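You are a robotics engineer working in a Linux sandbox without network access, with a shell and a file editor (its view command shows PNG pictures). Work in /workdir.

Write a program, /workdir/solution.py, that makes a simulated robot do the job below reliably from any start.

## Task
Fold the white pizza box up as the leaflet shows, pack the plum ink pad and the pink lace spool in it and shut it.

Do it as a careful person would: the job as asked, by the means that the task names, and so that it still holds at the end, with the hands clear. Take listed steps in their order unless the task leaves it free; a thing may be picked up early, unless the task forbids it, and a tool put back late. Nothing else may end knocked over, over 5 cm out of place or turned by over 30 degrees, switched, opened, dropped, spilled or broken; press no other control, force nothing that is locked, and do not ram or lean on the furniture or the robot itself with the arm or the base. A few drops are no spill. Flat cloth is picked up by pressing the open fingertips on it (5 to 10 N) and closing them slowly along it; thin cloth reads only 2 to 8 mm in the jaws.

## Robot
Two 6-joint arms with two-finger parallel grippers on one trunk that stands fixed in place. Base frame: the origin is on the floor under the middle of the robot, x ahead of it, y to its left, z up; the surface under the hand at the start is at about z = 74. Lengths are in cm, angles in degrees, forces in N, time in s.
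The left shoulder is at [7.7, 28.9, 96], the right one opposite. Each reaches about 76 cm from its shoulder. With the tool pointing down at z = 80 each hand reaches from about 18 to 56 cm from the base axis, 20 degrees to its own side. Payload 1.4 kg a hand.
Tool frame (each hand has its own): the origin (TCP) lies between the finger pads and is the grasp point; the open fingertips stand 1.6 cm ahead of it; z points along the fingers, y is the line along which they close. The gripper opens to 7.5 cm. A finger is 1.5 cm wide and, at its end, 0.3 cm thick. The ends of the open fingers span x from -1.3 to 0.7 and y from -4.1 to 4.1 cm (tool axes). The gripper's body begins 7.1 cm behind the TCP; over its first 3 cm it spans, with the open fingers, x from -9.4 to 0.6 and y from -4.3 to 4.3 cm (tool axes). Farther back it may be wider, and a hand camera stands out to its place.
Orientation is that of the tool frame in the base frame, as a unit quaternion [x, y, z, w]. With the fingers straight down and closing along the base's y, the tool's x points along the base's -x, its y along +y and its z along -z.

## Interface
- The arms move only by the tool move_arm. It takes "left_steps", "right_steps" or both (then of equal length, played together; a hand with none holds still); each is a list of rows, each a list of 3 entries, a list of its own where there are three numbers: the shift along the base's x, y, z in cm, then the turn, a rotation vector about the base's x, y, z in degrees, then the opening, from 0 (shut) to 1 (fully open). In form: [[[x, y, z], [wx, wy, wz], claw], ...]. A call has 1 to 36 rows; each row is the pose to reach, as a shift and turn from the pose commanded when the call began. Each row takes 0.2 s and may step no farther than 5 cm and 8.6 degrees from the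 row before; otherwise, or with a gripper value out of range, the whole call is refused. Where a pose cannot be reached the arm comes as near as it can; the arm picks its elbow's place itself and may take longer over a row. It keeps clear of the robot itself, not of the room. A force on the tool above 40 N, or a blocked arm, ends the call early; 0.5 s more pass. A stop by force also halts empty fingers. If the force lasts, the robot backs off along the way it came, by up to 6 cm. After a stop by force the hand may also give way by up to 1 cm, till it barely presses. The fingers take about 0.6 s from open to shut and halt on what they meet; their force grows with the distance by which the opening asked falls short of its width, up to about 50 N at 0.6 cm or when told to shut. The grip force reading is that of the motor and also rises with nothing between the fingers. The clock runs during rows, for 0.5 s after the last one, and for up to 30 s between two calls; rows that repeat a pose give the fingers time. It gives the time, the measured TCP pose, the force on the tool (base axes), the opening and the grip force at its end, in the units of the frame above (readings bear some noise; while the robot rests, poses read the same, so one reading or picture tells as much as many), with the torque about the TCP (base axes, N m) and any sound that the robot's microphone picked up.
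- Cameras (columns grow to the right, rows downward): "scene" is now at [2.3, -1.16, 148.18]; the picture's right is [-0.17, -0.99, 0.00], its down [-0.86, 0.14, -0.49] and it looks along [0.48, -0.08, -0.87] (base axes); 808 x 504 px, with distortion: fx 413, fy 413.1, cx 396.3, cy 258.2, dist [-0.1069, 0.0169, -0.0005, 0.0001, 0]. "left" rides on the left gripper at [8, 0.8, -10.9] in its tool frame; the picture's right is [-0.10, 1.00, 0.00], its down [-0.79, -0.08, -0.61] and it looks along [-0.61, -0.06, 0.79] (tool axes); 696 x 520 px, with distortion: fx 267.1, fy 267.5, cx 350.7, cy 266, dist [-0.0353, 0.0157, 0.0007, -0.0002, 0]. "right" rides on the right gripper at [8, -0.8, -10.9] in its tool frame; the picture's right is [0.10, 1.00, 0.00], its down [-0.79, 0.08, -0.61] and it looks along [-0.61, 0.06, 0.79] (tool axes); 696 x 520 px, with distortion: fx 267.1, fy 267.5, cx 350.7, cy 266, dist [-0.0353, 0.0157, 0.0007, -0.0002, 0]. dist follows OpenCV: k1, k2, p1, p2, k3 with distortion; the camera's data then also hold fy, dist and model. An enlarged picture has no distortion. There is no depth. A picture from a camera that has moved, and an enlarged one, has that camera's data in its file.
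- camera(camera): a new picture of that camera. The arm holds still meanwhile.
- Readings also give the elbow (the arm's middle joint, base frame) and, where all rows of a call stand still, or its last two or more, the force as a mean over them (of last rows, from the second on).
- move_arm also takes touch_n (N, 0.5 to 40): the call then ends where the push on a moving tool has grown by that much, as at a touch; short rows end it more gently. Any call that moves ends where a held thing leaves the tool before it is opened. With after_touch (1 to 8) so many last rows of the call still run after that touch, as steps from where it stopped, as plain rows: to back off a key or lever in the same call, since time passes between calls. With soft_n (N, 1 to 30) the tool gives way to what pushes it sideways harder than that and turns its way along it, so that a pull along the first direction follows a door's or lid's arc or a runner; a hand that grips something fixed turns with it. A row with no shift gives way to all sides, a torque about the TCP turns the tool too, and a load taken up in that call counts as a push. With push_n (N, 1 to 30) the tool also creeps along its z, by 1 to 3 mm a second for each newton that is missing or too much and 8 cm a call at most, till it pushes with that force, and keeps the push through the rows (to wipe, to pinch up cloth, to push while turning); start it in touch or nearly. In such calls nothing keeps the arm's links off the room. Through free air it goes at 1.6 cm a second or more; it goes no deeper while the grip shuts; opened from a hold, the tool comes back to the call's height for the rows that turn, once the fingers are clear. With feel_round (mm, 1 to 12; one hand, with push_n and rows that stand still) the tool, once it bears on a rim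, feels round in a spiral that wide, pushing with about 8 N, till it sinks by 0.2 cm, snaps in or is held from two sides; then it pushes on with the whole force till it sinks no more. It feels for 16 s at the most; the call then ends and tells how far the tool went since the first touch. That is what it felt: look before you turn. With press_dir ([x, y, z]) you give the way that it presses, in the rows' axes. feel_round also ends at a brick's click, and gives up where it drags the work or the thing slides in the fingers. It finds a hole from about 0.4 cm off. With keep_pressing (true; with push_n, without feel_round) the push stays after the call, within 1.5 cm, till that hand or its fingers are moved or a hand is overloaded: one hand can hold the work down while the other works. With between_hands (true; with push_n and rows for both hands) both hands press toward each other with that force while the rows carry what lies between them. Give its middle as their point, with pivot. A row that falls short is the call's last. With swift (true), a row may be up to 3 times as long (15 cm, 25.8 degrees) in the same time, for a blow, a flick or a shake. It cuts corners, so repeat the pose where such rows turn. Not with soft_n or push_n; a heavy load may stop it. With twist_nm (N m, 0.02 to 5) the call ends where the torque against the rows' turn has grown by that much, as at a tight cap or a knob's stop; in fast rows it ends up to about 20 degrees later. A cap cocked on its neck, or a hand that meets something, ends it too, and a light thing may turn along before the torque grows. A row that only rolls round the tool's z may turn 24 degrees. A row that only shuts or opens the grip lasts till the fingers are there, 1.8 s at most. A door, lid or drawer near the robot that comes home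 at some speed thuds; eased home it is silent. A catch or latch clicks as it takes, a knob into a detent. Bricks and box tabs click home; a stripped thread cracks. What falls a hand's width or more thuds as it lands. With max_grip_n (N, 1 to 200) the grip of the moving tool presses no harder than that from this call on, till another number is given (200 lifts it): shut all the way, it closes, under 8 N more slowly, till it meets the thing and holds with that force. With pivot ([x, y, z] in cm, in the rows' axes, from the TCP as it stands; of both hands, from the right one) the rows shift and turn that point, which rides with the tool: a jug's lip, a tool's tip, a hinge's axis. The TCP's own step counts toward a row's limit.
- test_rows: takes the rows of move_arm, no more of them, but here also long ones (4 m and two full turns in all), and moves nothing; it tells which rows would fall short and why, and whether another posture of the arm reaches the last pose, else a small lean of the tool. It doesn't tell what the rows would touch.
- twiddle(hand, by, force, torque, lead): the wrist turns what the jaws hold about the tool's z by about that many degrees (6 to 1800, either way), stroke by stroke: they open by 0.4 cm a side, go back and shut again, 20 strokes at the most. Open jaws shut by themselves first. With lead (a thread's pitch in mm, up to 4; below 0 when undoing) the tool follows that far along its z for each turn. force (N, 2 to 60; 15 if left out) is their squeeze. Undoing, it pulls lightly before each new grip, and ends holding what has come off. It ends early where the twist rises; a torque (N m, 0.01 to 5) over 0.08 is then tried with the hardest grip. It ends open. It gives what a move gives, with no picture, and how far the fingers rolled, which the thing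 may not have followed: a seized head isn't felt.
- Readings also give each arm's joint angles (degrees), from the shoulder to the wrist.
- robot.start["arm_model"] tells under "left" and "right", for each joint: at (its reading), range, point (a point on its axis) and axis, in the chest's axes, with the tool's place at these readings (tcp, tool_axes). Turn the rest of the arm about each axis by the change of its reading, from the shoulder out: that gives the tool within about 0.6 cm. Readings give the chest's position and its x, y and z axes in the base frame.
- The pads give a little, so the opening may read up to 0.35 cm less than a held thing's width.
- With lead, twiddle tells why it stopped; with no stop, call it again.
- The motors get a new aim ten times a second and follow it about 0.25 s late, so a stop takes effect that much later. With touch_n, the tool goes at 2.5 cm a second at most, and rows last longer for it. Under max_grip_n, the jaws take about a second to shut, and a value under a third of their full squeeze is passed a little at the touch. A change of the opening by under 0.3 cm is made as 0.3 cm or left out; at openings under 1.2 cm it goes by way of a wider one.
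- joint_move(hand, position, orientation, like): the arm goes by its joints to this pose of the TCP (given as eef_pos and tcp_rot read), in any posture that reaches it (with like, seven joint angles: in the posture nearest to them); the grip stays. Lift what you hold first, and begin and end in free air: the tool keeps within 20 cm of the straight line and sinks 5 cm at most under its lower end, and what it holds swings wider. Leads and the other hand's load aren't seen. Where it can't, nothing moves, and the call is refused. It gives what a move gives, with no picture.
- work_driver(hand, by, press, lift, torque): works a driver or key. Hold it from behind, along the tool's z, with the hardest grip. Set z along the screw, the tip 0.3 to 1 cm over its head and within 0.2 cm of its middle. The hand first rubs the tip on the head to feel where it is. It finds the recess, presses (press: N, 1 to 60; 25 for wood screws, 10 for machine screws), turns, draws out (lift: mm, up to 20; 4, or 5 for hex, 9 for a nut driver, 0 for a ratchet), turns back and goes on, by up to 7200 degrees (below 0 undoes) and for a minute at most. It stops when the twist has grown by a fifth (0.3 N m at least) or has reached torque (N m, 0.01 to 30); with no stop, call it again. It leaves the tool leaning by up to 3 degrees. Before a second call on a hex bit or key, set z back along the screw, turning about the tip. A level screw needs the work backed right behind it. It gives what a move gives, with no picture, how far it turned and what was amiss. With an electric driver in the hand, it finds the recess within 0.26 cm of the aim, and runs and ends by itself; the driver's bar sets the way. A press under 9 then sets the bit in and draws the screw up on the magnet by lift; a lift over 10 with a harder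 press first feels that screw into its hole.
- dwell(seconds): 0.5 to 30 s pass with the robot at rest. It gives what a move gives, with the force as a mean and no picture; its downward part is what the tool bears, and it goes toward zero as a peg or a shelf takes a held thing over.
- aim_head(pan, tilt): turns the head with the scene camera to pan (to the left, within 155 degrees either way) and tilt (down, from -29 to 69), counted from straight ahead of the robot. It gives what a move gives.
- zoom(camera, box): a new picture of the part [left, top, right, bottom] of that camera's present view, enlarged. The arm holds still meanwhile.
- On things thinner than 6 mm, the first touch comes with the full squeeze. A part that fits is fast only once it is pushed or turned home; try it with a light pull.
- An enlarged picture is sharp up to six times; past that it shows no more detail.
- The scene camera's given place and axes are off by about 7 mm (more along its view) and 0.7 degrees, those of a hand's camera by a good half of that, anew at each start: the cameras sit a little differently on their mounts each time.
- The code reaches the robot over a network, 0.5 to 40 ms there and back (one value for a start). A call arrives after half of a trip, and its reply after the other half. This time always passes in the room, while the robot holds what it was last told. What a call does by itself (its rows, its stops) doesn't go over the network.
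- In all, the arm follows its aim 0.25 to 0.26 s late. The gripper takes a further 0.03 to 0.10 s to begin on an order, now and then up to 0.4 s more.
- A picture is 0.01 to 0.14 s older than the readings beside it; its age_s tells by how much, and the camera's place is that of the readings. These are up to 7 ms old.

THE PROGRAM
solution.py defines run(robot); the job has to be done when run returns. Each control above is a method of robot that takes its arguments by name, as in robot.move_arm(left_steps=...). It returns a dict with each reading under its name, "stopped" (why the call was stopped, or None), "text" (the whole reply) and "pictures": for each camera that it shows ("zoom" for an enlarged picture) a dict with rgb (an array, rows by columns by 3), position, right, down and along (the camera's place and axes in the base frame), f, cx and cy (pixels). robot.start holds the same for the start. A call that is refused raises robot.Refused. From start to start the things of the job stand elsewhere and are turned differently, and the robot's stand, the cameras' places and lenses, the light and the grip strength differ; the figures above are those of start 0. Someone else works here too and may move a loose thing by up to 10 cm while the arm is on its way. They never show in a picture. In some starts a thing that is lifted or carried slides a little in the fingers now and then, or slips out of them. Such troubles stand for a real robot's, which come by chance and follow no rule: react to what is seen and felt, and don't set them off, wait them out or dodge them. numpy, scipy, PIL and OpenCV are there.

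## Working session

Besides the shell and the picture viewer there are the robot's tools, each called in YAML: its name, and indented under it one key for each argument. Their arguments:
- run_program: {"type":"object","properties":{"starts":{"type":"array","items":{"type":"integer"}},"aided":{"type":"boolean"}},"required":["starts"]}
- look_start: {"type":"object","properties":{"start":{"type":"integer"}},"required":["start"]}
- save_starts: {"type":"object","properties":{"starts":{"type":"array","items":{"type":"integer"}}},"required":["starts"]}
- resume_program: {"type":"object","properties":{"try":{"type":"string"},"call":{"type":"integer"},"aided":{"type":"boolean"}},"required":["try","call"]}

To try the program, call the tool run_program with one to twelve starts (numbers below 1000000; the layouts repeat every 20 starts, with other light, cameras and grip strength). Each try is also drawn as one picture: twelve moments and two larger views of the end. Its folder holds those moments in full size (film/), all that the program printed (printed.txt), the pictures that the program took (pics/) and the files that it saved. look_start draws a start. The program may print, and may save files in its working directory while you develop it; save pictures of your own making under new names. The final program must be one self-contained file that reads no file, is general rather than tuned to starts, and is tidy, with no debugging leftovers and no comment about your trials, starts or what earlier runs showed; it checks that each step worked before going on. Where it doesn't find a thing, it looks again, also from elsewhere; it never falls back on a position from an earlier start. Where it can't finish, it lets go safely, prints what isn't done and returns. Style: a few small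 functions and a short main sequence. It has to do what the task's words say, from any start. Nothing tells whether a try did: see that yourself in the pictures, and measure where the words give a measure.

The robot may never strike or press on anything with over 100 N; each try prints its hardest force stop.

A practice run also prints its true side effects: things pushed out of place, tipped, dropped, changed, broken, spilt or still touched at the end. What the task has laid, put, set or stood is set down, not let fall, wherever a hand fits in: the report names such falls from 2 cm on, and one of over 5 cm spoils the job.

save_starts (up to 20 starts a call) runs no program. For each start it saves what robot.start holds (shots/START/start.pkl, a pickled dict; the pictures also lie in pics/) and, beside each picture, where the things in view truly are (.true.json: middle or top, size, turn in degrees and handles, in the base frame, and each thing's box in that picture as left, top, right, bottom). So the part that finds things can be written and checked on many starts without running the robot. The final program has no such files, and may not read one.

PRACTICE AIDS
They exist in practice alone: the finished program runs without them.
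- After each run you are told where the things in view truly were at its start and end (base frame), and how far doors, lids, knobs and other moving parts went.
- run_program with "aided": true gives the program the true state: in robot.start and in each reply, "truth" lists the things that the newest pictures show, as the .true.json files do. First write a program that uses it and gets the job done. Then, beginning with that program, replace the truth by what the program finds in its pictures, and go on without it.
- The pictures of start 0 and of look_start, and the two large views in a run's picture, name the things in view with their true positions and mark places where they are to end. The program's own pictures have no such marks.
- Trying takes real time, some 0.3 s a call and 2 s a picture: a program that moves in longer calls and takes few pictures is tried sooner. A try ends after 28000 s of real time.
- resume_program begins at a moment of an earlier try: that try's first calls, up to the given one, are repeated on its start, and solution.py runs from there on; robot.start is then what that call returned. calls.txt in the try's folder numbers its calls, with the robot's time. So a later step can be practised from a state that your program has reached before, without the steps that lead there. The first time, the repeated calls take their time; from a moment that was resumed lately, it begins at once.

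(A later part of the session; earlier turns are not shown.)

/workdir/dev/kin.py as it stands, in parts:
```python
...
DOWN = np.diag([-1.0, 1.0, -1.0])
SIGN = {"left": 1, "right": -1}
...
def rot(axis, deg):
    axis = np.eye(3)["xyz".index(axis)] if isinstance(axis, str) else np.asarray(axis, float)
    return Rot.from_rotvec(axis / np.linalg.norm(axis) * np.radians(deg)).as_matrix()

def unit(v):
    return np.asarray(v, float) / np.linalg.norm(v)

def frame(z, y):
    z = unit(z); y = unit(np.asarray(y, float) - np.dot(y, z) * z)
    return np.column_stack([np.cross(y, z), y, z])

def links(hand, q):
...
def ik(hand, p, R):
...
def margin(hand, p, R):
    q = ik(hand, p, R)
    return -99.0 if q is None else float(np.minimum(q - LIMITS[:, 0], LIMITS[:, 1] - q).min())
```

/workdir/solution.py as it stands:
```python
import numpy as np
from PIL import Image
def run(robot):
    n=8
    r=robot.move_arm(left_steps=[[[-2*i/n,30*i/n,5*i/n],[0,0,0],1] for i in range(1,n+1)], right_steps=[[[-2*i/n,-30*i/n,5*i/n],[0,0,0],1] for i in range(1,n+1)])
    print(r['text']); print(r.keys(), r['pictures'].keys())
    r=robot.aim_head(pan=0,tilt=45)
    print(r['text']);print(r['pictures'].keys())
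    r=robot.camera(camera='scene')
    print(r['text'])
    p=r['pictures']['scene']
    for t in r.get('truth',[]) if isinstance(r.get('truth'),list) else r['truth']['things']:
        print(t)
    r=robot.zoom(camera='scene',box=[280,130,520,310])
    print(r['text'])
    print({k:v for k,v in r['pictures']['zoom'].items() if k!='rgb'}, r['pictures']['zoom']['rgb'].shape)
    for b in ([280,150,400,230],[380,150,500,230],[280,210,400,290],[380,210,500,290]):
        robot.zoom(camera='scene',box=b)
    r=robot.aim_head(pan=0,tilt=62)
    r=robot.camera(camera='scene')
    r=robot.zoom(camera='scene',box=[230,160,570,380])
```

```bash
cd /workdir; cat > dev/mot.py <<'EOF'
np.set_printoptions(precision=2, suppress=True, linewidth=200)
HANDS = ("left", "right")

class Arms:
    def __init__(self, robot):
        self.robot = robot
        self.last = robot.start
        self.aim = {h: self.pose(h) for h in HANDS}
        self.claw = {h: min(1.0, self.last[h + "_width"] / 7.5) for h in HANDS}

    def pose(self, h):
        return np.array(self.last[h + "_eef_pos"], float), Rot.from_quat(self.last[h + "_tcp_rot"]).as_matrix()

    def force(self, h):
        return np.array(self.last[h + "_wrist_force"], float)

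    def path(self, h, ways, cm, deg):
        p0, R0 = self.aim[h]
        out, c = [], self.claw[h]
        for w in ways:
            p = p0 if w[0] is None else np.asarray(w[0], float)
            R = R0 if len(w) < 2 or w[1] is None else w[1]
            c = c if len(w) < 3 or w[2] is None else w[2]
            turn = Rot.from_matrix(R @ R0.T).as_rotvec()
            n = max(1, int(np.ceil(max(np.linalg.norm(p - p0) / cm, np.degrees(np.linalg.norm(turn)) / deg) - 1e-6)))
            out += [(p0 + (p - p0) * i / n, Rot.from_rotvec(turn * i / n).as_matrix() @ R0, c) for i in range(1, n + 1)]
            p0, R0 = p, R
        return out

    def move(self, left=None, right=None, cm=3.0, deg=7.0, **kw):
        paths = {h: self.path(h, w, cm, deg) for h, w in (("left", left), ("right", right)) if w}
        n = max(map(len, paths.values()))
        paths = {h: p + p[-1:] * (n - len(p)) for h, p in paths.items()}
        for k in range(0, n, 36):
            rows = {}
            for h, path in paths.items():
                p0, R0 = self.aim[h]
                rows[h + "_steps"] = [[(p - p0).tolist(), Rot.from_matrix(R @ R0.T).as_rotvec(degrees=True).tolist(), float(c)] for p, R, c in path[k:k + 36]]
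                p, R, self.claw[h] = path[k:k + 36][-1]
                self.aim[h] = (p, R)
            self.last = self.robot.move_arm(**rows, **kw)
            if self.last["stopped"]:
                print("STOPPED", self.last["stopped"])
                for h in paths:
                    self.aim[h] = self.pose(h)
                break
        return self.last

    def show(self, tag=""):
        s = "%-10s t=%.1f" % (tag, self.last["t"])
        for h in HANDS:
            p, R = self.pose(h)
            s += " | %s p%s e%s er%s F%s w%.2f" % (h[0], p, p - self.aim[h][0], np.round(Rot.from_matrix(R @ self.aim[h][1].T).as_rotvec(degrees=True), 1), self.force(h), self.last[h + "_width"])
        print(s)
EOF
cat > dev/build.sh <<'EOF'
#!/bin/bash
cd /workdir/dev; cat "$@" > ../solution.py
EOF
chmod +x dev/build.sh
cat > dev/e1.py <<'EOF'
import pickle
def project(p, X):
    d = np.atleast_2d(X) - p['position']
    x, y = d @ p['right'] / (d @ p['along']), d @ p['down'] / (d @ p['along'])
    if 'dist' in p:
        r2 = x*x+y*y; k = 1+p['dist'][0]*r2+p['dist'][1]*r2*r2; x, y = x*k, y*k
    return np.c_[p['cx']+p['f']*x, p['cy']+p.get('fy',p['f'])*y]
def run(robot):
    A = Arms(robot); log=[]
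    A.move(right=[([30,-45,100],DOWN)])
    robot.aim_head(pan=0,tilt=62)
    sc=robot.camera(camera='scene')['pictures']['scene']
    P=np.array([30,-3,102.]); los=unit(P-sc['position'])
    for y,c in ((los,1),(los,0),(-np.cross(los,[0,-1,0]),1),(-np.cross(los,[0,-1,0]),0)):
        R=frame([0,-1,0],y)
        A.move(left=[(P,R,c),(P,R,c),(P,R,c),(P,R,c)]); A.show()
        u=project(sc,P-3*R[:,2]-1*R[:,0])[0]
        r=robot.zoom(camera='scene',box=[int(u[0]-100),int(u[1]-100),int(u[0]+100),int(u[1]+100)])
        log.append((A.last,r['pictures']['zoom']))
    A.move(left=[([32,5,95],DOWN,1)]); A.show()
    for p,R,c in (([36,5,85],DOWN,1),([36,5,78],DOWN,0),([36,5,80],rot('z',-90)@DOWN,0),([36,12,80],rot('x',-40)@rot('z',-90)@DOWN,0),([45,5,80],rot('y',-30)@DOWN,0),([28,5,80],rot('y',-30)@DOWN,1),([46,5,80],rot('z',-135)@DOWN,1)):
        print(ik('left',p,R))
        A.move(left=[(p,R,c)]); A.show()
        r=robot.camera(camera='left'); r2=robot.camera(camera='scene')
        log.append((A.last,r['pictures']['left'],r2['pictures']['scene']))
    pickle.dump(log,open('log.pkl','wb'))
    print(robot.move_arm(left_steps=[[[0,0,-i*.5],[0,0,0],1] for i in range(1,15)],touch_n=3)['text'])
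EOF
dev/build.sh kin.py mot.py e1.py
```

```text
(no output)
```

run_program:
  starts: [17]

```text
start 17: the program ran to its end; ended at 38 s after 34 calls; force stops 0; side effects: none; picture: runs/003_start17/film.png
truly, at the start (base frame, cm): white pizza box middle [36.2, 5.1, 74.1], turned 178.0 degrees; plum ink pad middle [47.3, 34.3, 74.8], turned -69.0 degrees; white pizza box inside top [36.2, 4.9, 74.3], turned 178.0 degrees; pink lace spool middle [47.8, -30.7, 74.9], turned -83.0 degrees; white pizza box wall top middle [36.7, 18.2, 74.1], turned to -0.0 degrees (shut 90.0, open 0.0); white pizza box front wall middle [36.6, 15.4, 74.1], turned to -0.0 degrees (shut 90.0, open 0.0); white pizza box inner wall middle [36.8, 20.9, 74.1], turned to 0.0 degrees (shut 90.0, open 0.0); white pizza box lid middle [35.5, -15.0, 74.1], turned to 0.0 degrees (shut 90.0, open 0.0); white pizza box back wall middle [35.8, -5.2, 74.1], turned to -0.0 degrees (shut 90.0, open 0.0); white pizza box right lid wing middle [25.4, -14.9, 74.1], turned to 0.0 degrees (shut 90.0, open 0.0); white pizza box right back ear middle [24.8, -4.8, 74.1], turned to 0.0 degrees (shut 90.0, open 0.0); white pizza box right front ear middle [25.5, 16.0, 74.1], turned to -0.0 degrees (shut 90.0, open 0.0); white pizza box left front ear middle [47.6, 15.2, 74.1], turned to -0.0 degrees (shut 90.0, open 0.0); white pizza box lid flap middle [35.1, -24.3, 74.1], turned to 0.0 degrees (shut 90.0, open 0.0); white pizza box left lid wing middle [45.5, -15.7, 74.1], turned to 0.0 degrees (shut 90.0, open 0.0); white pizza box left back ear middle [46.9, -5.6, 74.1], turned to 0.0 degrees (shut 90.0, open 0.0)
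truly, at the end (base frame, cm): white pizza box middle [36.2, 5.1, 74.1], turned 178.0 degrees; plum ink pad middle [47.3, 34.3, 74.8], turned -69.0 degrees; white pizza box inside top [36.2, 4.9, 74.3], turned 178.0 degrees; pink lace spool middle [47.8, -30.7, 74.9], turned -83.0 degrees; white pizza box left side middle [47.3, 4.7, 74.1], turned to 0.0 degrees (shut 90.0, open 0.0); white pizza box left front ear middle [47.6, 15.2, 74.1], turned to -0.0 degrees (shut 90.0, open 0.0); white pizza box left back ear middle [46.9, -5.6, 74.1], turned to 0.0 degrees (shut 90.0, open 0.0); white pizza box front wall middle [36.6, 15.4, 74.1], turned to -0.0 degrees (shut 90.0, open 0.0); white pizza box wall top middle [36.7, 18.2, 74.1], turned to -0.0 degrees (shut 90.0, open 0.0); white pizza box back wall middle [35.8, -5.2, 74.1], turned to -0.0 degrees (shut 90.0, open 0.0); white pizza box inner wall middle [36.8, 20.9, 74.1], turned to 0.0 degrees (shut 90.0, open 0.0); kit box leaflet middle [72.4, 3.2, 87.3], turned -80.0 degrees; white pizza box left lid wing middle [45.5, -15.7, 74.1], turned to 0.0 degrees (shut 90.0, open 0.0); white pizza box right side middle [25.1, 5.5, 74.1], turned to 0.0 degrees (shut 90.0, open 0.0); white pizza box lid middle [35.5, -15.0, 74.1], turned to 0.0 degrees (shut 90.0, open 0.0); white pizza box right front ear middle [25.5, 16.0, 74.1], turned to -0.0 degrees (shut 90.0, open 0.0)
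truly, parts that move: white pizza box wall top turns from 90 (shut) to 0 (open) degrees: -0 at the start, -0 to -0 on the way, -0 at the end; white pizza box front wall turns from 90 (shut) to 0 (open) degrees: -0 at the start, -0 to -0 on the way, -0 at the end; white pizza box inner wall turns from 90 (shut) to 0 (open) degrees: 0 at the start, 0 to 0 on the way, 0 at the end; white pizza box lid turns from 90 (shut) to 0 (open) degrees: 0 at the start, 0 to 0 on the way, 0 at the end; white pizza box back wall turns from 90 (shut) to 0 (open) degrees: -0 at the start, -0 to -0 on the way, -0 at the end; white pizza box right lid wing turns from 90 (shut) to 0 (open) degrees: 0 at the start, 0 to 0 on the way, 0 at the end; white pizza box right back ear turns from 90 (shut) to 0 (open) degrees: 0 at the start, 0 to 0 on the way, 0 at the end; white pizza box right front ear turns from 90 (shut) to 0 (open) degrees: -0 at the start, -0 to -0 on the way, -0 at the end
0.3  0.2] F[ 0.6 -0.8  1.2] w7.50 | r p[ 30.09 -45.17  99.95] e[ 0.09 -0.17 -0.05] er[-0.5 -0.1 -0.2] F[-1.6  0.3 -0.7] w7.50
[36.01 45.05 88.73 46.22 90.   36.01]
           t=22.4 | l p[35.91  5.   78.21] e[-0.09  0.    0.21] er[-0.  -0.2  0.1] F[ 1.3 -1.3  0. ] w0.00 | r p[ 30.09 -45.17  99.95] e[ 0.09 -0.17 -0.05] er[-0.5 -0.1 -0.2] F[-1.4  0.8 -1.2] w7.50
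[ 44.42  41.87  89.34  48.79  90.   -45.58]
           t=25.6 | l p[35.98  5.02 79.85] e[-0.02  0.02 -0.15] er[0.2 0.4 0.4] F[-1.6  0.4 -1.5] w0.00 | r p[ 30.1  -45.17  99.95] e[ 0.1  -0.17 -0.05] er[-0.5 -0.1 -0.2] F[-1.2  0.8 -0.3] w7.50
[ 19.6   22.11 126.43  15.74  52.73 -65.07]
           t=27.4 | l p[35.98 12.13 79.91] e[-0.02  0.13 -0.09] er[0.3 0.1 0.3] F[ 3.5 -1.2 -2.1] w0.00 | r p[ 30.1  -45.16  99.95] e[ 0.1  -0.16 -0.05] er[-0.5 -0.1 -0.2] F[-0.9  0.6 -0.5] w7.50
[ 35.93  37.83  98.42  18.7  107.06  32.11]
           t=30.6 | l p[45.    4.95 80.03] e[ 0.   -0.05  0.03] er[-0.4 -0.1 -0.3] F[-2.7  3.3 -0.2] w0.00 | r p[ 30.1  -45.16  99.95] e[ 0.1  -0.16 -0.05] er[-0.5 -0.1 -0.2] F[-1.   0.5 -1.7] w7.50
[ 55.01  17.73 130.02  13.93 114.18  51.06]
           t=32.1 | l p[31.2   5.01 79.65] e[ 3.2   0.01 -0.35] er[ 0.2  0.6 -0.4] F[ 2.3 -3.1 -1.8] w7.50 | r p[ 30.1  -45.16  99.95] e[ 0.1  -0.16 -0.05] er[-0.5 -0.1 -0.2] F[-0.2  0.6  0.6] w7.50
[ 37.31  51.34  72.01  56.64  90.   -97.69]
           t=36.7 | l p[49.35  4.93 80.1 ] e[ 3.35 -0.07  0.1 ] er[-0.4 -0.   0.2] F[-5.9  4.8  0.8] w7.50 | r p[ 30.1  -45.16  99.95] e[ 0.1  -0.16 -0.05] er[-0.5 -0.1 -0.2] F[0.2 0.5 0. ] w7.50
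t: 38.3
left_eef_pos: [49.17, 4.86, 78.52]
left_tcp_rot: [0.924, 0.382, -0.004, -0.001]
left_wrist_force: [-4.7, 2.7, -0.9]
left_moment: [-0.06, 0.0, -0.01]
left_width: 7.5
left_grip_force: 0.0
left_joint angles: [35.1, 59.9, 0.0, 59.2, 61.3, 89.6, -100.0]
left_elbow: [26.31, 15.7, 109.19]
right_eef_pos: [30.1, -45.19, 99.95]
right_tcp_rot: [0.002, 1.0, -0.004, 0.001]
right_wrist_force: [-0.3, 0.6, 0.4]
right_moment: [-0.01, 0.0, 0.01]
right_width: 7.5
right_grip_force: 0.1
right_joint angles: [-27.9, 11.0, 0.0, 88.0, 80.7, 90.4, -27.7]
right_elbow: [12.2, -33.29, 121.89]
left joints allow a turn about the tool's z of: [10.0, -60.0]
chest position: [0.01, 0.02, 95.99]
chest axes: [[1.0, 0.0, 0.0], [0.0, 1.0, 0.0], [0.0, 0.0, 1.0]]
head pan, tilt: [-0.1, 61.9]
stopped in row 5 (left hand): the force on the tool changed by as much as was asked; the commanded pose now lies on the row's line, as far along as the tool got
```

```bash
cd /workdir; ls runs/003_start17 runs/003_start17/pics | tr '\n' ' '; head -c 1500 runs/003_start17/printed.txt; python3 -c "
import pickle,cv2,numpy as np,sys
sys.path.insert(0,'dev')
from kin import *
log=pickle.load(open('runs/003_start17/log.pkl','rb'))
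print(log[-2][0]['text'][-700:])
ims=[]
for r,p in log[:4]:
    im=p['rgb'].copy(); P=np.array(r['left_eef_pos']);R=Rot.from_quat(r['left_tcp_rot']).as_matrix()
    im=(255*(im/255.)**0.55).astype(np.uint8)
    def pr(X):
        d=P+R@X-p['position']; return (int(p['cx']+p['f']*(d@p['right'])/(d@p['along'])),int(p['cy']+p['f']*(d@p['down'])/(d@p['along'])))
    k=0 if len(ims)<2 else 1
    for a in range(-10,11,2):
        for z in range(-14,3,2):
            X=np.array([a,0,z]) if k==0 else np.array([0,a,z])
            cv2.circle(im,pr(X),3 if a==0 and z==0 else 1,(255,0,0),-1)
    ims.append(im); print(im.shape)
cv2.imwrite('/tmp/a.png',np.vstack([np.hstack(ims[:2]),np.hstack(ims[2:])])[...,::-1])
"
```

```text
runs/003_start17: calls.txt film film.png log.pkl pics printed.txt solution.py  runs/003_start17/pics: 000_left.json 000_left.png 000_right.json 000_right.png 000_scene.json 000_scene.png 003_scene.json 003_scene.png 005_zoom.json 005_zoom.png 008_zoom.json 008_zoom.png 010_zoom.json 010_zoom.png 013_zoom.json 013_zoom.png 017_left.json 017_left.png 018_scene.json 018_scene.png 020_left.json 020_left.png 021_scene.json 021_scene.png 023_left.json 023_left.png 024_scene.json 024_scene.png 026_left.json 026_left.png 027_scene.json 027_scene.png 029_left.json 029_left.png 030_scene.json 030_scene.png 032_left.json 032_left.png 033_scene.json 033_scene.png 035_left.json 035_left.png 036_scene.json 036_scene.png            t=8.0 | l p[ 30.1   -2.99 102.11] e[0.1  0.01 0.11] er[ 0.  -0.1  0.6] F[0.6 0.9 2.8] w7.50 | r p[ 30.08 -45.16  99.95] e[ 0.08 -0.16 -0.05] er[-0.5 -0.1 -0.2] F[-2.1  0.7 -1. ] w7.50
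           t=9.7 | l p[ 30.02  -3.03 102.1 ] e[ 0.02 -0.03  0.1 ] er[-0.  -0.2  0.4] F[-2.6  1.1  0.8] w0.00 | r p[ 30.08 -45.16  99.95] e[ 0.08 -0.16 -0.05] er[-0.5 -0.1 -0.2] F[-1.3  1.6 -0.3] w7.50
           t=13.5 | l p[ 29.97  -3.05 101.95] e[-0.03 -0.05 -0.05] er[ 0.1  0.3 -0.2] F[ 2.7 -0.4 -1.9] w7.49 | r p[ 30.09 -45.17  99.95] e[ 0.09 -0.17 -0.05] er[-0.5 -0.1 -0.2] F[-1.8  0.9 -0.9] w7.50
           t=15.2 | l p[ 29.97  -3.   101.97] e[-0.03  0.   -0.03] er[ 0.1 -0.  -0.2] F[ 1.2 -1.7 -2.5] w0.00 | r p[ 30.09 -45.17  99.95] e[ 0.09 -0.17 -0.05] er[-0.5 -0.1 -0.2] F[-1.1  0.6 -0.2] w7.50
           t=19.8 | l p[32.06  4.97 95.05] e[ 0.06 -0.03  0.05] er[-0.1 -0.6 -0.5] F[-4.8  2.8 -2.2] w7.50 | r p[ 30.09 -45.17  99.95] e[ 0.09 -0.17 -0.05] er[-0.5 -0.1 -0.2] F[-1.   0.4 -0.7] w7.50
[36.01 38.61 82.69 58.7  90.   36.01]
           t=21.1 | l p[35.84  5.1  85.22] e[-0.16  0.1   0.22] er[ 0.1 -0.3  0.2] F[ 0.6 -0.8  1.2] w7.50 | r p[ 30.09 -45.17  99.95] e[ 0.09 -0.17 -0.05] er[-0.5 -0.1 -0.2] F[-1.6  0.3 -0.7] w7.50
[36.01 45.05 88.73 46.22 90.   36.01]
           t=22.4 | l p[35.91  5.   78.21] e[-0.09  0.    0.21] er[-0.  -0.2  0.1] F[ 1.3 -1.3  0. ] w0.00 | r p[ 30.09 -45.17  99.95] e[ 0.09 -0.17 -0.05] er[-0.5 -0.1 -0.2] F[-1.4  0.8 -1.2] w7.50
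[ 44.42  41.87  89.34  48.70.1, 21.5, 0.0, 125.5, 13.1, 112.1, 45.7]
left_elbow: [13.48, 20.98, 120.59]
left hand out of reach, approached as far as the arm can: row 5 (row 5: the arm would meet the robot's body; short by 0.5 cm and 0.0 degrees)
right_eef_pos: [30.1, -45.16, 99.95]
right_tcp_rot: [0.002, 1.0, -0.004, 0.001]
right_wrist_force: [-0.2, 0.6, 0.6]
right_moment: [-0.03, 0.03, -0.04]
right_width: 7.5
right_grip_force: 0.0
right_joint angles: [-27.9, 11.0, 0.0, 88.0, 80.7, 90.3, -27.7]
right_elbow: [12.2, -33.29, 121.89]
left joints allow a turn about the tool's z of: [170.0, -70.0]
chest position: [0.01, 0.02, 95.99]
chest axes: [[1.0, 0.0, 0.0], [0.0, 1.0, 0.0], [0.0, 0.0, 1.0]]
head pan, tilt: [-0.1, 61.9]
(507, 808, 3)
(507, 808, 3)
(507, 808, 3)
(507, 808, 3)
```

View /tmp/a.png

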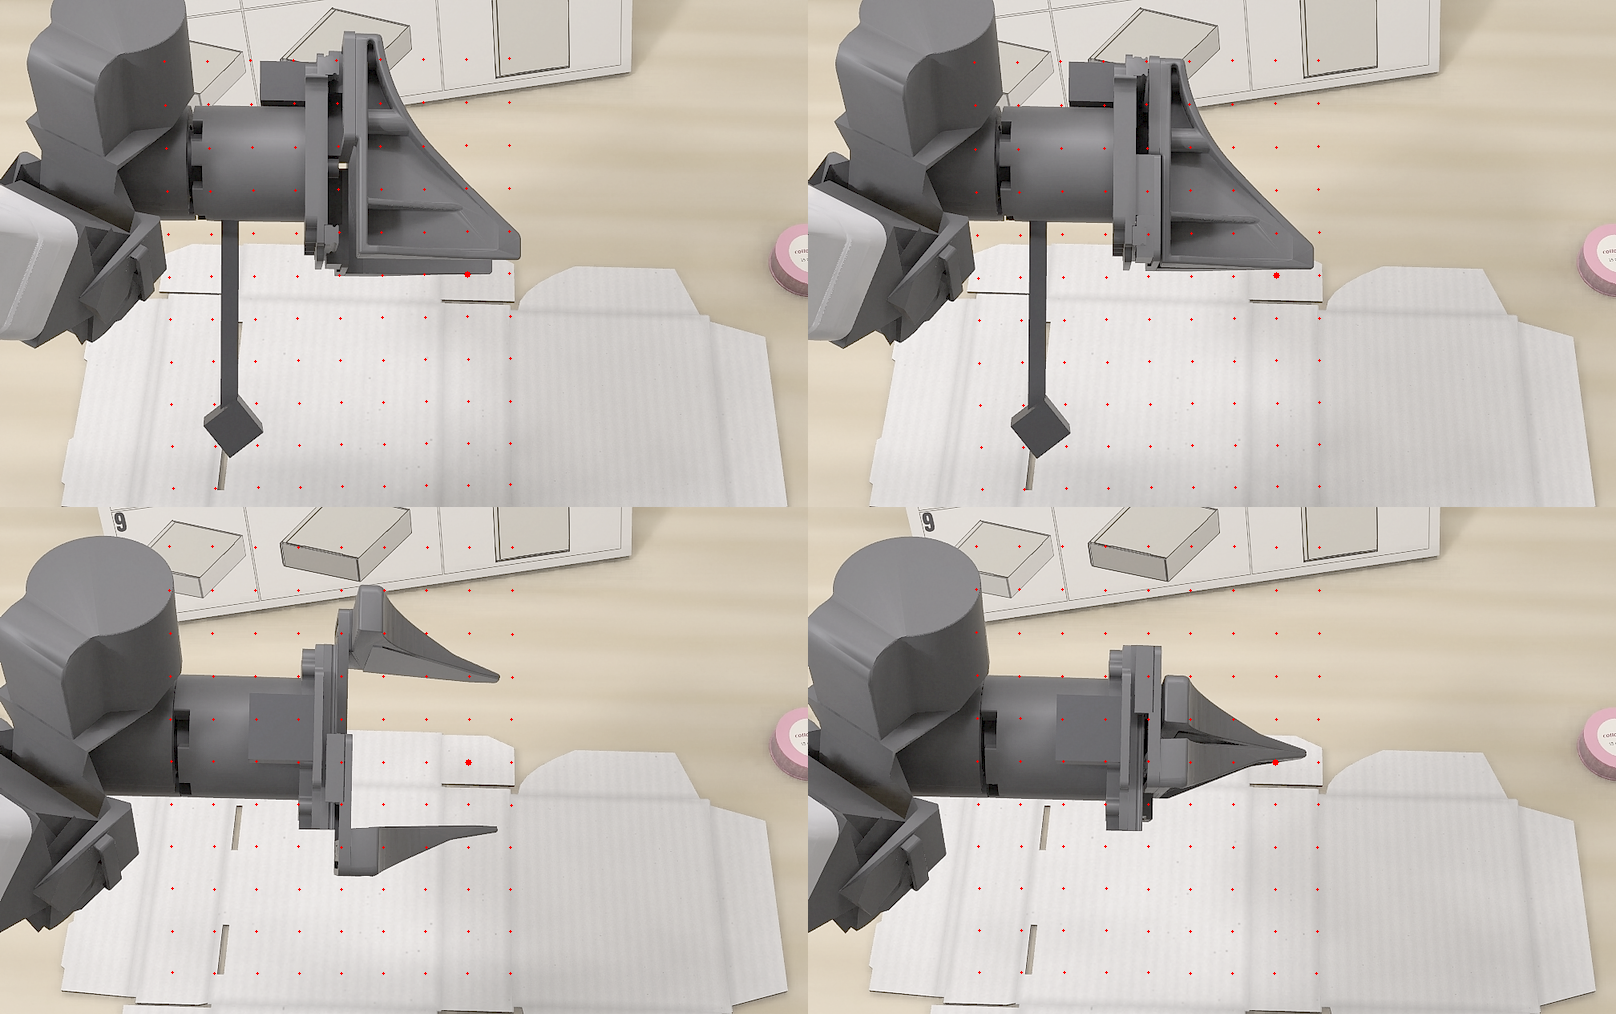

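```bash
cd /workdir; cat > dev/viz.py <<'EOF'
import json,cv2,numpy as np,pickle,sys
sys.path.insert(0,'/workdir/dev')
from kin import *
np.set_printoptions(precision=2,suppress=True,linewidth=200)
def load(path):
    p={k:(np.array(v) if isinstance(v,list) else v) for k,v in json.load(open(path+'.json')).items()}
    p['rgb']=cv2.imread(path+'.png')[...,::-1].copy(); return p
def project(p, X):
    d = np.atleast_2d(X) - p['position']
    x, y = d @ p['right'] / (d @ p['along']), d @ p['down'] / (d @ p['along'])
    if 'dist' in p:
        r2 = x*x+y*y; k = 1+p['dist'][0]*r2+p['dist'][1]*r2*r2; x, y = x*k, y*k
    return np.c_[p['cx']+p['f']*x, p['cy']+p.get('fy',p['f'])*y]
def sheet(paths,out='/tmp/a.png',cols=3,w=530):
    ims=[cv2.imread(p) if isinstance(p,str) else p[...,::-1] for p in paths]
    ims=[cv2.resize(i,(w,int(w*i.shape[0]/i.shape[1])),interpolation=cv2.INTER_AREA) for i in ims]
    h=max(i.shape[0] for i in ims); rows=(len(ims)+cols-1)//cols
    S=np.zeros((rows*h,cols*w,3),np.uint8)
    for k,i in enumerate(ims):
        S[k//cols*h:k//cols*h+i.shape[0],k%cols*w:(k%cols+1)*w]=i
        if isinstance(paths[k],str): cv2.putText(S,paths[k].split('/')[-1][:-4],(k%cols*w+3,k//cols*h+14),0,.45,(0,0,255),1)
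    cv2.imwrite(out,S)
EOF
cat > /tmp/r.py <<'EOF'
import sys; sys.path.insert(0,'/workdir/dev')
from viz import *
p=load('runs/002_start17/pics/011_zoom')
S=30
vv,uu=np.meshgrid(20-np.arange(53*S)/S,15-np.arange(30*S)/S)
a=np.radians(-2.2)
X=np.c_[36.2+uu.ravel()*np.cos(a)-vv.ravel()*np.sin(a),5.1+uu.ravel()*np.sin(a)+vv.ravel()*np.cos(a),np.full(uu.size,74.3)]
m=project(p,X).reshape(*uu.shape,2).astype(np.float32)
im=cv2.remap(p['rgb'],m[...,0],m[...,1],cv2.INTER_CUBIC)
cv2.imwrite('/tmp/a.png',im[...,::-1])
EOF
python3 /tmp/r.py
```

```text
(no output)
```

View /tmp/a.png

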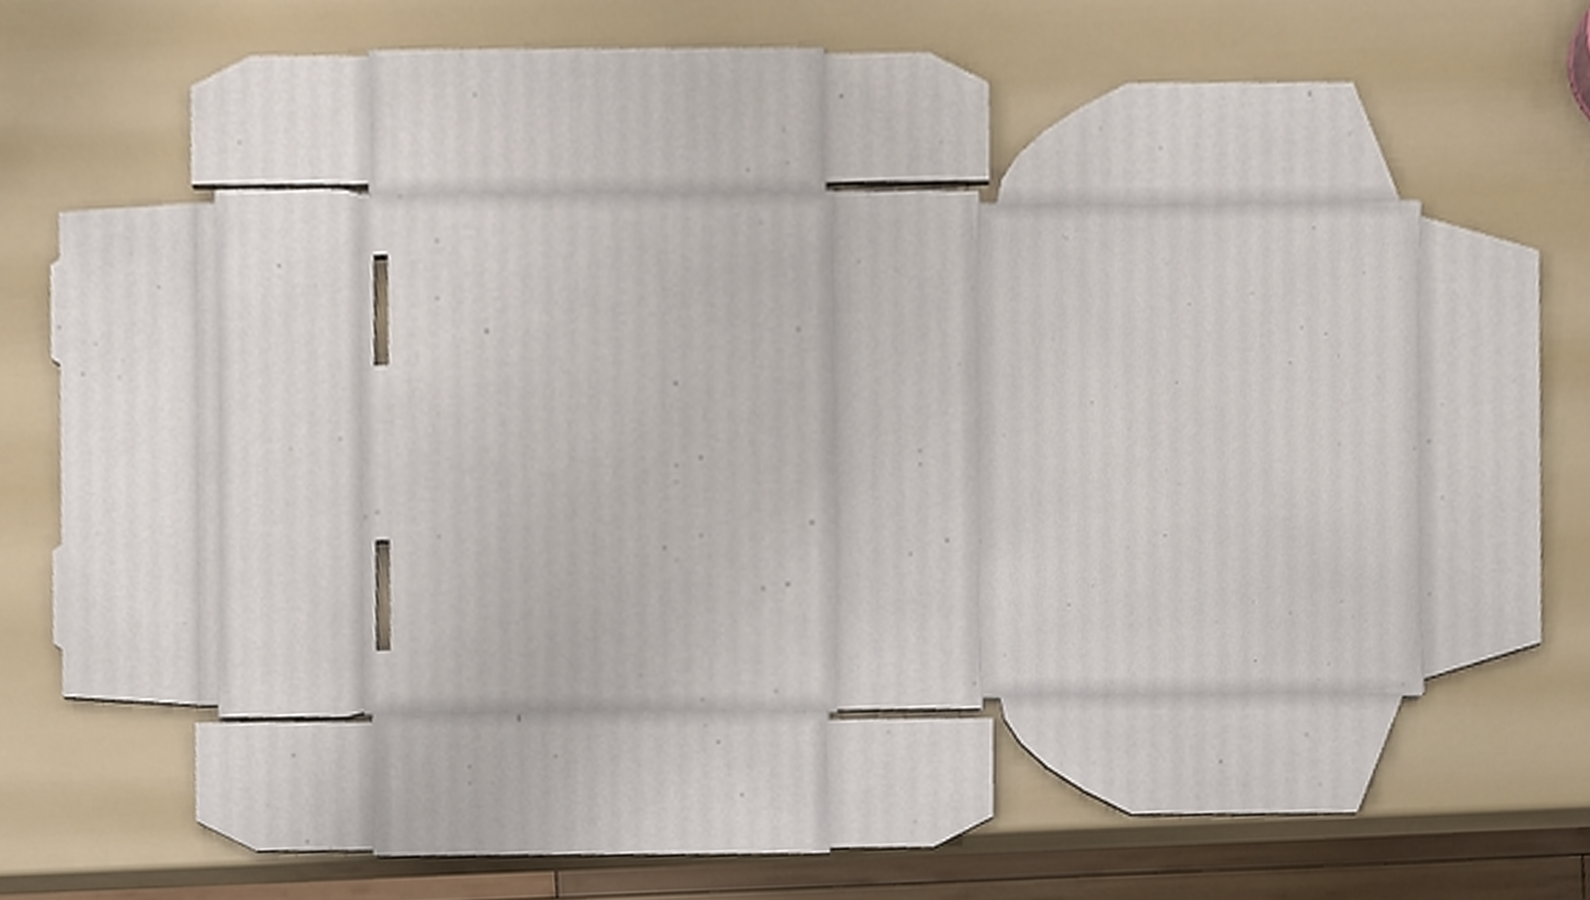

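```bash
cd /workdir; cat > dev/boxm.py <<'EOF'
def mirrored(half):
    return half + [(-u, v) for u, v in half[::-1]]

def blank():
    """Panels of the flat blank: name -> (parent, point on the crease, crease axis, outline)."""
    U, V = np.array([1.0, 0, 0]), np.array([0, 1.0, 0])
    parts = {
        "base": (None, (0, 0), U, mirrored([(8.65, -7.9), (8.65, 7.9)])),
        "front": ("base", (0, 7.9), U, mirrored([(8.75, 7.9), (8.75, 12.72)])),
        "top": ("front", (0, 12.72), U, mirrored([(8.38, 12.72), (8.35, 13.4)])),
        "inner": ("top", (0, 13.4), U, mirrored([(8.35, 13.4), (8.08, 17.95), (6.5, 17.95), (6.3, 18.25), (3.2, 18.25), (3.0, 17.95)])),
        "back": ("base", (0, -7.9), -U, mirrored([(8.65, -12.7), (8.65, -7.9)])),
        "lid": ("back", (0, -12.7), -U, mirrored([(8.22, -27.47), (8.22, -12.7)])),
        "flap": ("lid", (0, -27.5), -U, mirrored([(6.55, -31.38), (7.7, -27.5)])),
    }
    for s, tag in ((1, "far"), (-1, "near")):
        def side(points):
            return [(s * u, v) for u, v in points][::s]
        parts[tag] = ("base", (s * 8.65, 0), -s * V, side([(8.65, -7.58), (13.45, -7.58), (13.45, 7.58), (8.65, 7.58)]))
        parts[tag + " front ear"] = (tag, (0, 7.58), U, side([(8.95, 7.58), (13.25, 7.58), (13.25, 11.6), (12.3, 13.53), (8.95, 13.53)]))
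        parts[tag + " back ear"] = (tag, (0, -7.58), -U, side([(8.95, -13.03), (12.27, -13.03), (13.25, -11.1), (13.25, -7.58), (8.95, -7.58)]))
        parts[tag + " wing"] = ("lid", (s * 8.2, 0), -s * V, side([(8.22, -26.62), (12.15, -25.2), (12.15, -17.6), (11.0, -15.4), (9.8, -14.0), (8.9, -13.4), (8.22, -13.3)]))
    return parts

PANELS = blank()
HALF_CARD = 0.14

def placed(angles):
    """Rotation and shift of each panel in the box frame, for the given crease angles."""
    out = {}
    for name, (parent, point, axis, _) in PANELS.items():
        if parent is None:
            out[name] = (np.eye(3), np.zeros(3))
            continue
        R, p = rot(axis, angles.get(name, 0.0)), np.array([*point, 0.0])
        Rp, tp = out[parent]
        out[name] = (Rp @ R, Rp @ (p - R @ p) + tp)
    return out
EOF
cat > /tmp/f.py <<'EOF'
import sys; sys.path.insert(0,'/workdir/dev')
from viz import *
exec(open('/workdir/dev/boxm.py').read())
from scipy.optimize import least_squares
from scipy.ndimage import map_coordinates
def outline():
    polys=[np.array(p[3],np.float32) for p in PANELS.values()]
    P=[];N=[]
    for q in polys:
        for a,b in zip(q,np.roll(q,-1,0)):
            L=np.linalg.norm(b-a)
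            if L<0.8: continue
            n=np.array([(b-a)[1],-(b-a)[0]])/L
            k=int(L/0.5)
            for t in (np.arange(k)+.5)/k:
                x=a+(b-a)*t
                if all(cv2.pointPolygonTest(r,tuple(map(float,x+n*d)),False)<0 for r in polys for d in (.15,.5,.9)):
                    P.append([*x,HALF_CARD]);N.append([*n,0])
    return np.array(P),np.array(N)
OP,ON=outline()
def moved(p,x,c):
    R=Rot.from_rotvec(x[3:],degrees=True).as_matrix()
    q=dict(p); q['position']=c+R@(p['position']-c)+x[:3]
    for k in('right','down','along'): q[k]=R@p[k]
    return q
def fit(p,c,yaw,tcp):
    Rb=rot('z',yaw);X=OP@Rb.T+c;Nn=ON@Rb.T
    im=cv2.GaussianBlur(p['rgb'].astype(np.float32),(0,0),.8)
    B=im[...,2]; dark=cv2.dilate((im.max(2)<75).astype(np.uint8),np.ones((5,5)))
    x=np.zeros(6)
    for rng in (30,20,12,8,4,3,3):
        q=moved(p,x,tcp); u=project(q,X); t=project(q,X+.05*np.cross([0,0,1],Nn))-u; n=np.c_[t[:,1],-t[:,0]]; n/=np.linalg.norm(n,axis=1)[:,None]
        n*=np.sign(((project(q,X+.05*Nn)-u)*n).sum(1))[:,None]
        s=np.arange(-rng,rng+.1,.25); G=u[:,None]+n[:,None]*s[None,:,None]
        f=lambda I,d=0:map_coordinates(I,[G[...,1]+d*n[:,None,1],G[...,0]+d*n[:,None,0]],order=1,cval=np.nan)
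        g=f(B,-1)-f(B,1); g[f(dark.astype(np.float32))>0]=0; g=np.nan_to_num(g)
        j=g.argmax(1); ok=(g.max(1)>10)&((X-q['position'])@q['along']>3); T=G[np.arange(len(j)),j]
        r=least_squares(lambda x:np.r_[((project(moved(p,x,tcp),X[ok])-T[ok])*n[ok]).sum(1),x[:3]/1,x[3:]/4],x,loss='cauchy',f_scale=max(.5,rng/5))
        x=r.x
    return x,np.median(abs(r.fun)),ok.sum(),project(moved(p,x,tcp),X)
if __name__=='__main__':
    log=pickle.load(open('runs/003_start17/log.pkl','rb'))
    ims=[]
    for r,p,sc in log[4:]:
        tcp=np.array(r['left_eef_pos'])
        x,e,n,u=fit(p,np.array([36.2,5.1,74.14]),-2.2,tcp); R=Rot.from_quat(r['left_tcp_rot']).as_matrix()
        print(tcp,x,'tool',R.T@x[:3],R.T@x[3:],round(e,2),n)
        im=p['rgb'].copy()
        for a in u: cv2.circle(im,(int(a[0]),int(a[1])),1,(255,0,0),-1)
        ims.append(im)
    print(fit(sc,np.array([36.2,5.1,74.14]),-2.2,np.array([36.2,5.1,74.14]))[:3])
    sheet(ims[:6])
    for s in range(20):
        b=json.load(open(f'shots/{s}/pics/000_scene.true.json'))['things'][0]
        st=pickle.load(open(f'shots/{s}/start.pkl','rb'))
        o=''
        for h in('left','right'):
            x,e,n,u=fit(st['pictures'][h],np.array([*b['centre'][:2],74.14]),b['yaw']+180,np.array(st[h+'_eef_pos']))
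            o+=f'{x} {e:.2f} {n} | '
        print(s,o)
EOF
python3 /tmp/f.py
```

```text
[35.84  5.1  85.22] [ 4.31 -1.29 -0.53  6.19 15.38 -3.61] tool [-4.3  -1.31  0.56] [-6.23 15.35  3.68] 0.41 52
[35.91  5.   78.21] [ 10.83   7.68  -8.12   1.65 -16.49  -6.66] tool [-10.82   7.65   8.16] [ -1.59 -16.5    6.67] 0.76 36Traceback (most recent call last):
  File "/tmp/f.py", line 49, in <module>
    for a in u: cv2.circle(im,(int(a[0]),int(a[1])),1,(255,0,0),-1)
                ~~~~~~~~~~^^^^^^^^^^^^^^^^^^^^^^^^^^^^^^^^^^^^^^^^^
cv2.error: OpenCV(4.12.0) :-1: error: (-5:Bad argument) in function 'circle'
> Overload resolution failed:
>  - Can't parse 'center'. Sequence item with index 0 has a wrong type
>  - Can't parse 'center'. Sequence item with index 0 has a wrong type
```

View /tmp/a.png

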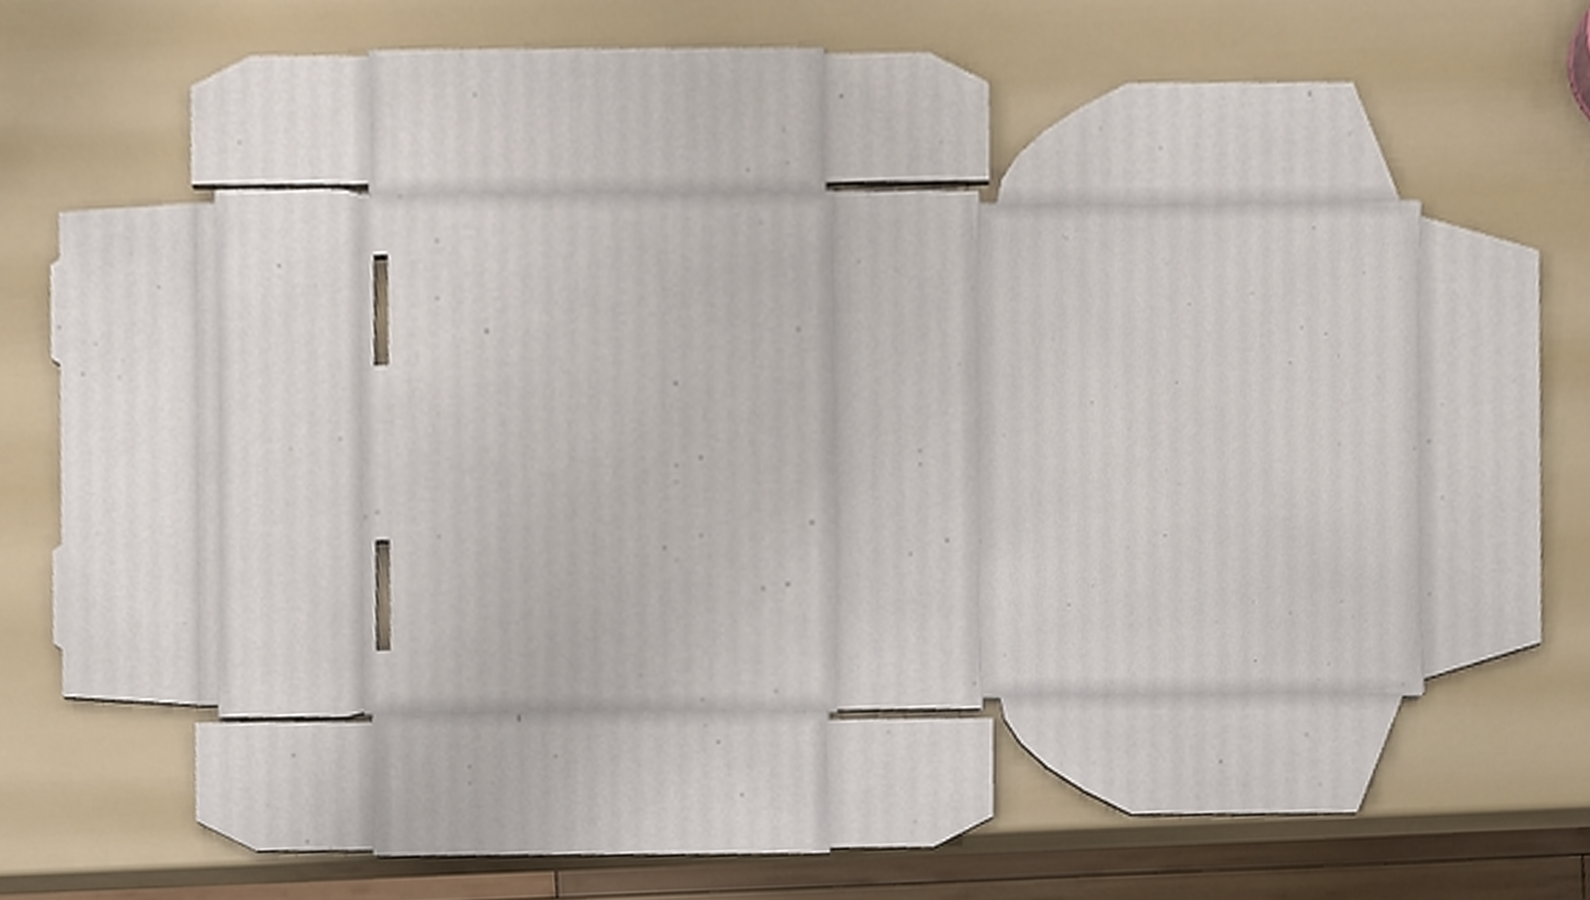

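```bash
cd /workdir; python3 - <<'EOF'
s=open('/tmp/f.py').read()
s=s.replace("B=im[...,2];","B=300*im[...,2]/(im[...,0]+im[...,1]+im[...,2]+1)*3;B2=im[...,2];")
s=s.replace("g=f(B,-1)-f(B,1);","g=(f(B,-2)-f(B,2)) if rng>4 else (f(B2,-1)-f(B2,1));")
s=s.replace("x[:3]/1,x[3:]/4],x,loss='cauchy',f_scale=max(.5,rng/5))","x[:3]/.7*rng/2,x[3:]/3*rng/2],x,loss=lambda z:rho(z),f_scale=max(.5,rng/4))")
s=s.replace("def fit(","""def rho(z):
    o=np.array([np.log1p(z),1/(1+z),-1/(1+z)**2]); o[:,-6:]=[z[-6:],np.ones(6),np.zeros(6)]; return o
def fit(""")
s=s.replace("for a in u: cv2","for a in np.clip(u,-9,2000): cv2")
s=s.replace("((X-q['position'])@q['along']>3)","((X-q['position'])@q['along']>.4*np.linalg.norm(X-q['position'],axis=1))")
s=s.replace("im.max(2)<75","im.max(2)<60")
open('/tmp/f.py','w').write(s)
EOF
python3 /tmp/f.py
```

```text
[35.84  5.1  85.22] [ 0.67  2.01 -0.48  6.65  4.46 -1.56] tool [-0.67  2.01  0.49] [-6.66  4.43  1.61] 0.25 144
[35.91  5.   78.21] [ 0.75  2.12 -0.39  6.55  4.76 -1.52] tool [-0.75  2.12  0.4 ] [-6.55  4.75  1.54] 0.25 114
[35.98  5.02 79.85] [ 0.18  0.98 -0.22  7.16 -1.59 -1.04] tool [0.98 0.19 0.23] [-1.65  7.15  0.99] 0.35 89
[35.98 12.13 79.91] [ 0.75  0.81 -1.6   5.03  5.42 -0.7 ] tool [1.65 0.76 0.72] [ 4.6   5.06 -2.91] 0.25 202
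[45.    4.95 80.03] [ 0.56  2.15 -1.49  7.03  4.82 -0.68] tool [0.27 2.16 1.55] [-5.73  4.87  4.07] 0.2 84
[31.2   5.01 79.65] [ 1.26  2.06 -1.2   8.86  4.64  0.43] tool [-0.49  2.06  1.66] [-7.89  4.71  3.98] 0.23 118
[49.35  4.93 80.1 ] [ 0.76  1.22 -0.74  5.94  4.47 -1.53] tool [ 1.4  -0.33  0.73] [7.37 1.06 1.51] 0.22 120
(array([-0.07, -0.07, -0.01, -0.12,  0.01, -0.33]), np.float64(0.25019153753987994), np.int64(241))
0 [ 0.52  0.46 -0.63  1.2   0.96  2.19] 0.25 265 | [-0.57 -0.69  0.47 -1.35  1.8   0.09] 0.25 255 | 
1 [-0.24  0.26  0.25  2.87 -0.37 -1.61] 0.24 237 | [-0.31  0.32  0.43 -0.05  0.87  0.52] 0.24 214 | 
2 [ 0.32  0.7  -0.34  2.21 -0.81  0.79] 0.25 187 | [ 0.   -0.01  0.09  1.83  0.8   2.52] 0.24 230 | 
3 [-0.28  0.61  0.44  1.41  1.35  0.76] 0.25 245 | [ 0.08  0.1  -0.42 -1.56  1.16  0.87] 0.25 281 | 
4 [ 0.08  0.11  0.17 -1.81 -2.59  2.52] 0.24 147 | [-0.38  0.42  0.46 -1.85 -0.16 -1.83] 0.24 174 | 
5 [ 0.11 -0.65 -0.93 -0.32 -1.94  0.11] 0.23 250 | [-0.21  0.11 -0.19  2.1   0.39 -0.11] 0.24 245 | 
6 [-0.12  0.93  0.39  1.9   5.11  1.97] 0.25 218 | [ 0.01  0.86 -0.44  0.59 -3.57  0.05] 0.25 247 | 
7 [ 0.19  0.03 -0.09  0.44 -1.08  4.5 ] 0.25 279 | [-0.46  0.41  0.16  0.7  -2.42 -1.85] 0.25 256 | 
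8 [ 0.04 -0.3  -0.45 -0.49 -1.7   1.31] 0.25 260 | [-0.28  1.13 -0.17  1.51 -2.99  4.65] 0.01 245 | 
9 [ 0.06  1.   -0.38  2.94  2.21 -0.13] 0.25 269 | [-0.02 -0.53 -0.14 -0.61  0.12  3.34] 0.25 273 | 
10 [-0.45  0.48 -0.03  0.74 -2.16  1.03] 0.25 159 | [-0.71  1.05  0.79  2.11 -5.09  1.82] 0.24 215 | 
11 [-0.92 -0.66  0.5  -1.06 -2.8   0.14] 0.25 276 | [ 0.74 -0.71 -0.19 -1.53  2.58  4.54] 0.25 232 | 
12 [-0.19  0.59  0.39  2.16  0.81 -3.11] 0.24 238 | [ 0.3  -0.5   0.04 -2.08  1.    2.25] 0.25 239 | 
13 [-0.13 -0.37 -0.18  1.83 -0.67 -1.28] 0.22 244 | [-0.28 -0.52 -0.13 -2.7   2.88  5.05] 0.24 251 | 
14 [-1.09 -1.04  0.26 -2.25 -2.86  1.46] 0.25 225 | [ 0.25  0.12 -0.11 -0.78 -1.17 -0.46] 0.24 211 | 
15 [-0.24 -0.09  0.31  1.25 -2.66 -2.76] 0.24 231 | [-0.8  -0.21  0.7  -0.38  0.72 -2.55] 0.25 232 | 
16 [-0.32  0.06 -0.03 -2.36 -1.18 -2.33] 0.25 152 | [ 0.27 -0.38 -0.19 -1.71  0.19  3.14] 0.26 205 | 
17 [ 0.1   1.05 -0.18  5.13  5.7  -1.24] 0.26 213 | [-0.28  0.38  0.14 -0.74 -0.8   1.49] 0.25 271 | 
18 [-0.   -0.77 -0.42 -3.08 -2.35  3.2 ] 0.25 168 | [-0.12  0.69  1.03  3.73  1.17  3.54] 0.23 150 | 
19 [-0.22  0.13  0.16  0.37  0.27  1.58] 0.25 211 | [ 0.28  0.8  -0.3   2.28  1.24 -1.23] 0.26 245 | 
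```

```bash
cd /workdir; cat >> dev/mot.py <<'EOF'

    def joints(self, h):
        return np.delete(self.last[h + "_joint angles"], 2)

    def via_joints(self, h, q1, claw=None):
        q0 = ik(h, *self.aim[h])
        n = int(np.ceil(np.abs(q1 - q0).max() / 4)) + 1
        return [(*links(h, q0 + (q1 - q0) * i / n)[4:], claw) for i in range(1, n + 1)]
EOF
sed -i 's/if self.last\["stopped"\]:/short = [l for l in self.last["text"].split("\\n") if "out of reach" in l]\n            if short: print("SHORT", short)\n            if self.last["stopped"] or short:/' dev/mot.py
cat > dev/e2.py <<'EOF'
import pickle
def run(robot):
    A = Arms(robot); log=[]
    b=robot.start['truth']['things'][0] if isinstance(robot.start['truth'],dict) else robot.start['truth'][0]
    c=np.array(b['centre']); rng=np.random.default_rng(1)
    park={h:[([28,45*SIGN[h],100],DOWN,1)] for h in HANDS}
    A.move(**park)
    robot.aim_head(pan=0,tilt=62)
    sc=robot.camera(camera='scene')['pictures']['scene']
    for h in HANDS:
        n=0
        while n<26:
            R=rot('x',rng.uniform(-45,45))@rot('y',rng.uniform(-45,30))@rot('z',rng.uniform(-150,150))@DOWN
            p=c+[rng.uniform(-8,12),rng.uniform(-20,15),rng.uniform(8,18)]
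            q=ik(h,p,R)
            if margin(h,p,R)<5: continue
            cam=p+R@[8,0,-10.9]; al=R@[-.61,0,.79]; hit=cam+al*(74-cam[2])/al[2]
            if al[2]>-.75 or np.linalg.norm((hit-c-[0,-5,0])[:2]/[8,14])>1: continue
            ways=A.via_joints(h,q)
            pts=np.array([w[0]+w[1]@x for w in ways for x in ([0,4,1.6],[0,-4,1.6],[9.5,0,-11],[-9.5,6,-5],[-9.5,-6,-5],[-4.4,0,-20])])
            if pts[:,2].min()<78 or pts[:,0].min()<21 or pts[:,0].max()>c[0]+22: continue
            A.move(**{h:ways+[ways[-1]]*2},cm=4,deg=8)
            r=robot.camera(camera=h); log.append((h,A.last,r['pictures'][h])); n+=1
        A.move(**{h:A.via_joints(h,ik(h,*park[h][0][:2]))},cm=4,deg=8)
    pickle.dump((b,sc,log),open('log.pkl','wb'))
EOF
dev/build.sh kin.py mot.py e2.py
```

```text
(no output)
```

run_program:
  starts: [17,37]
  aided: true

```text
start 17: the simulator could not run this start; take another

start 37: the simulator could not run this start; take another
```

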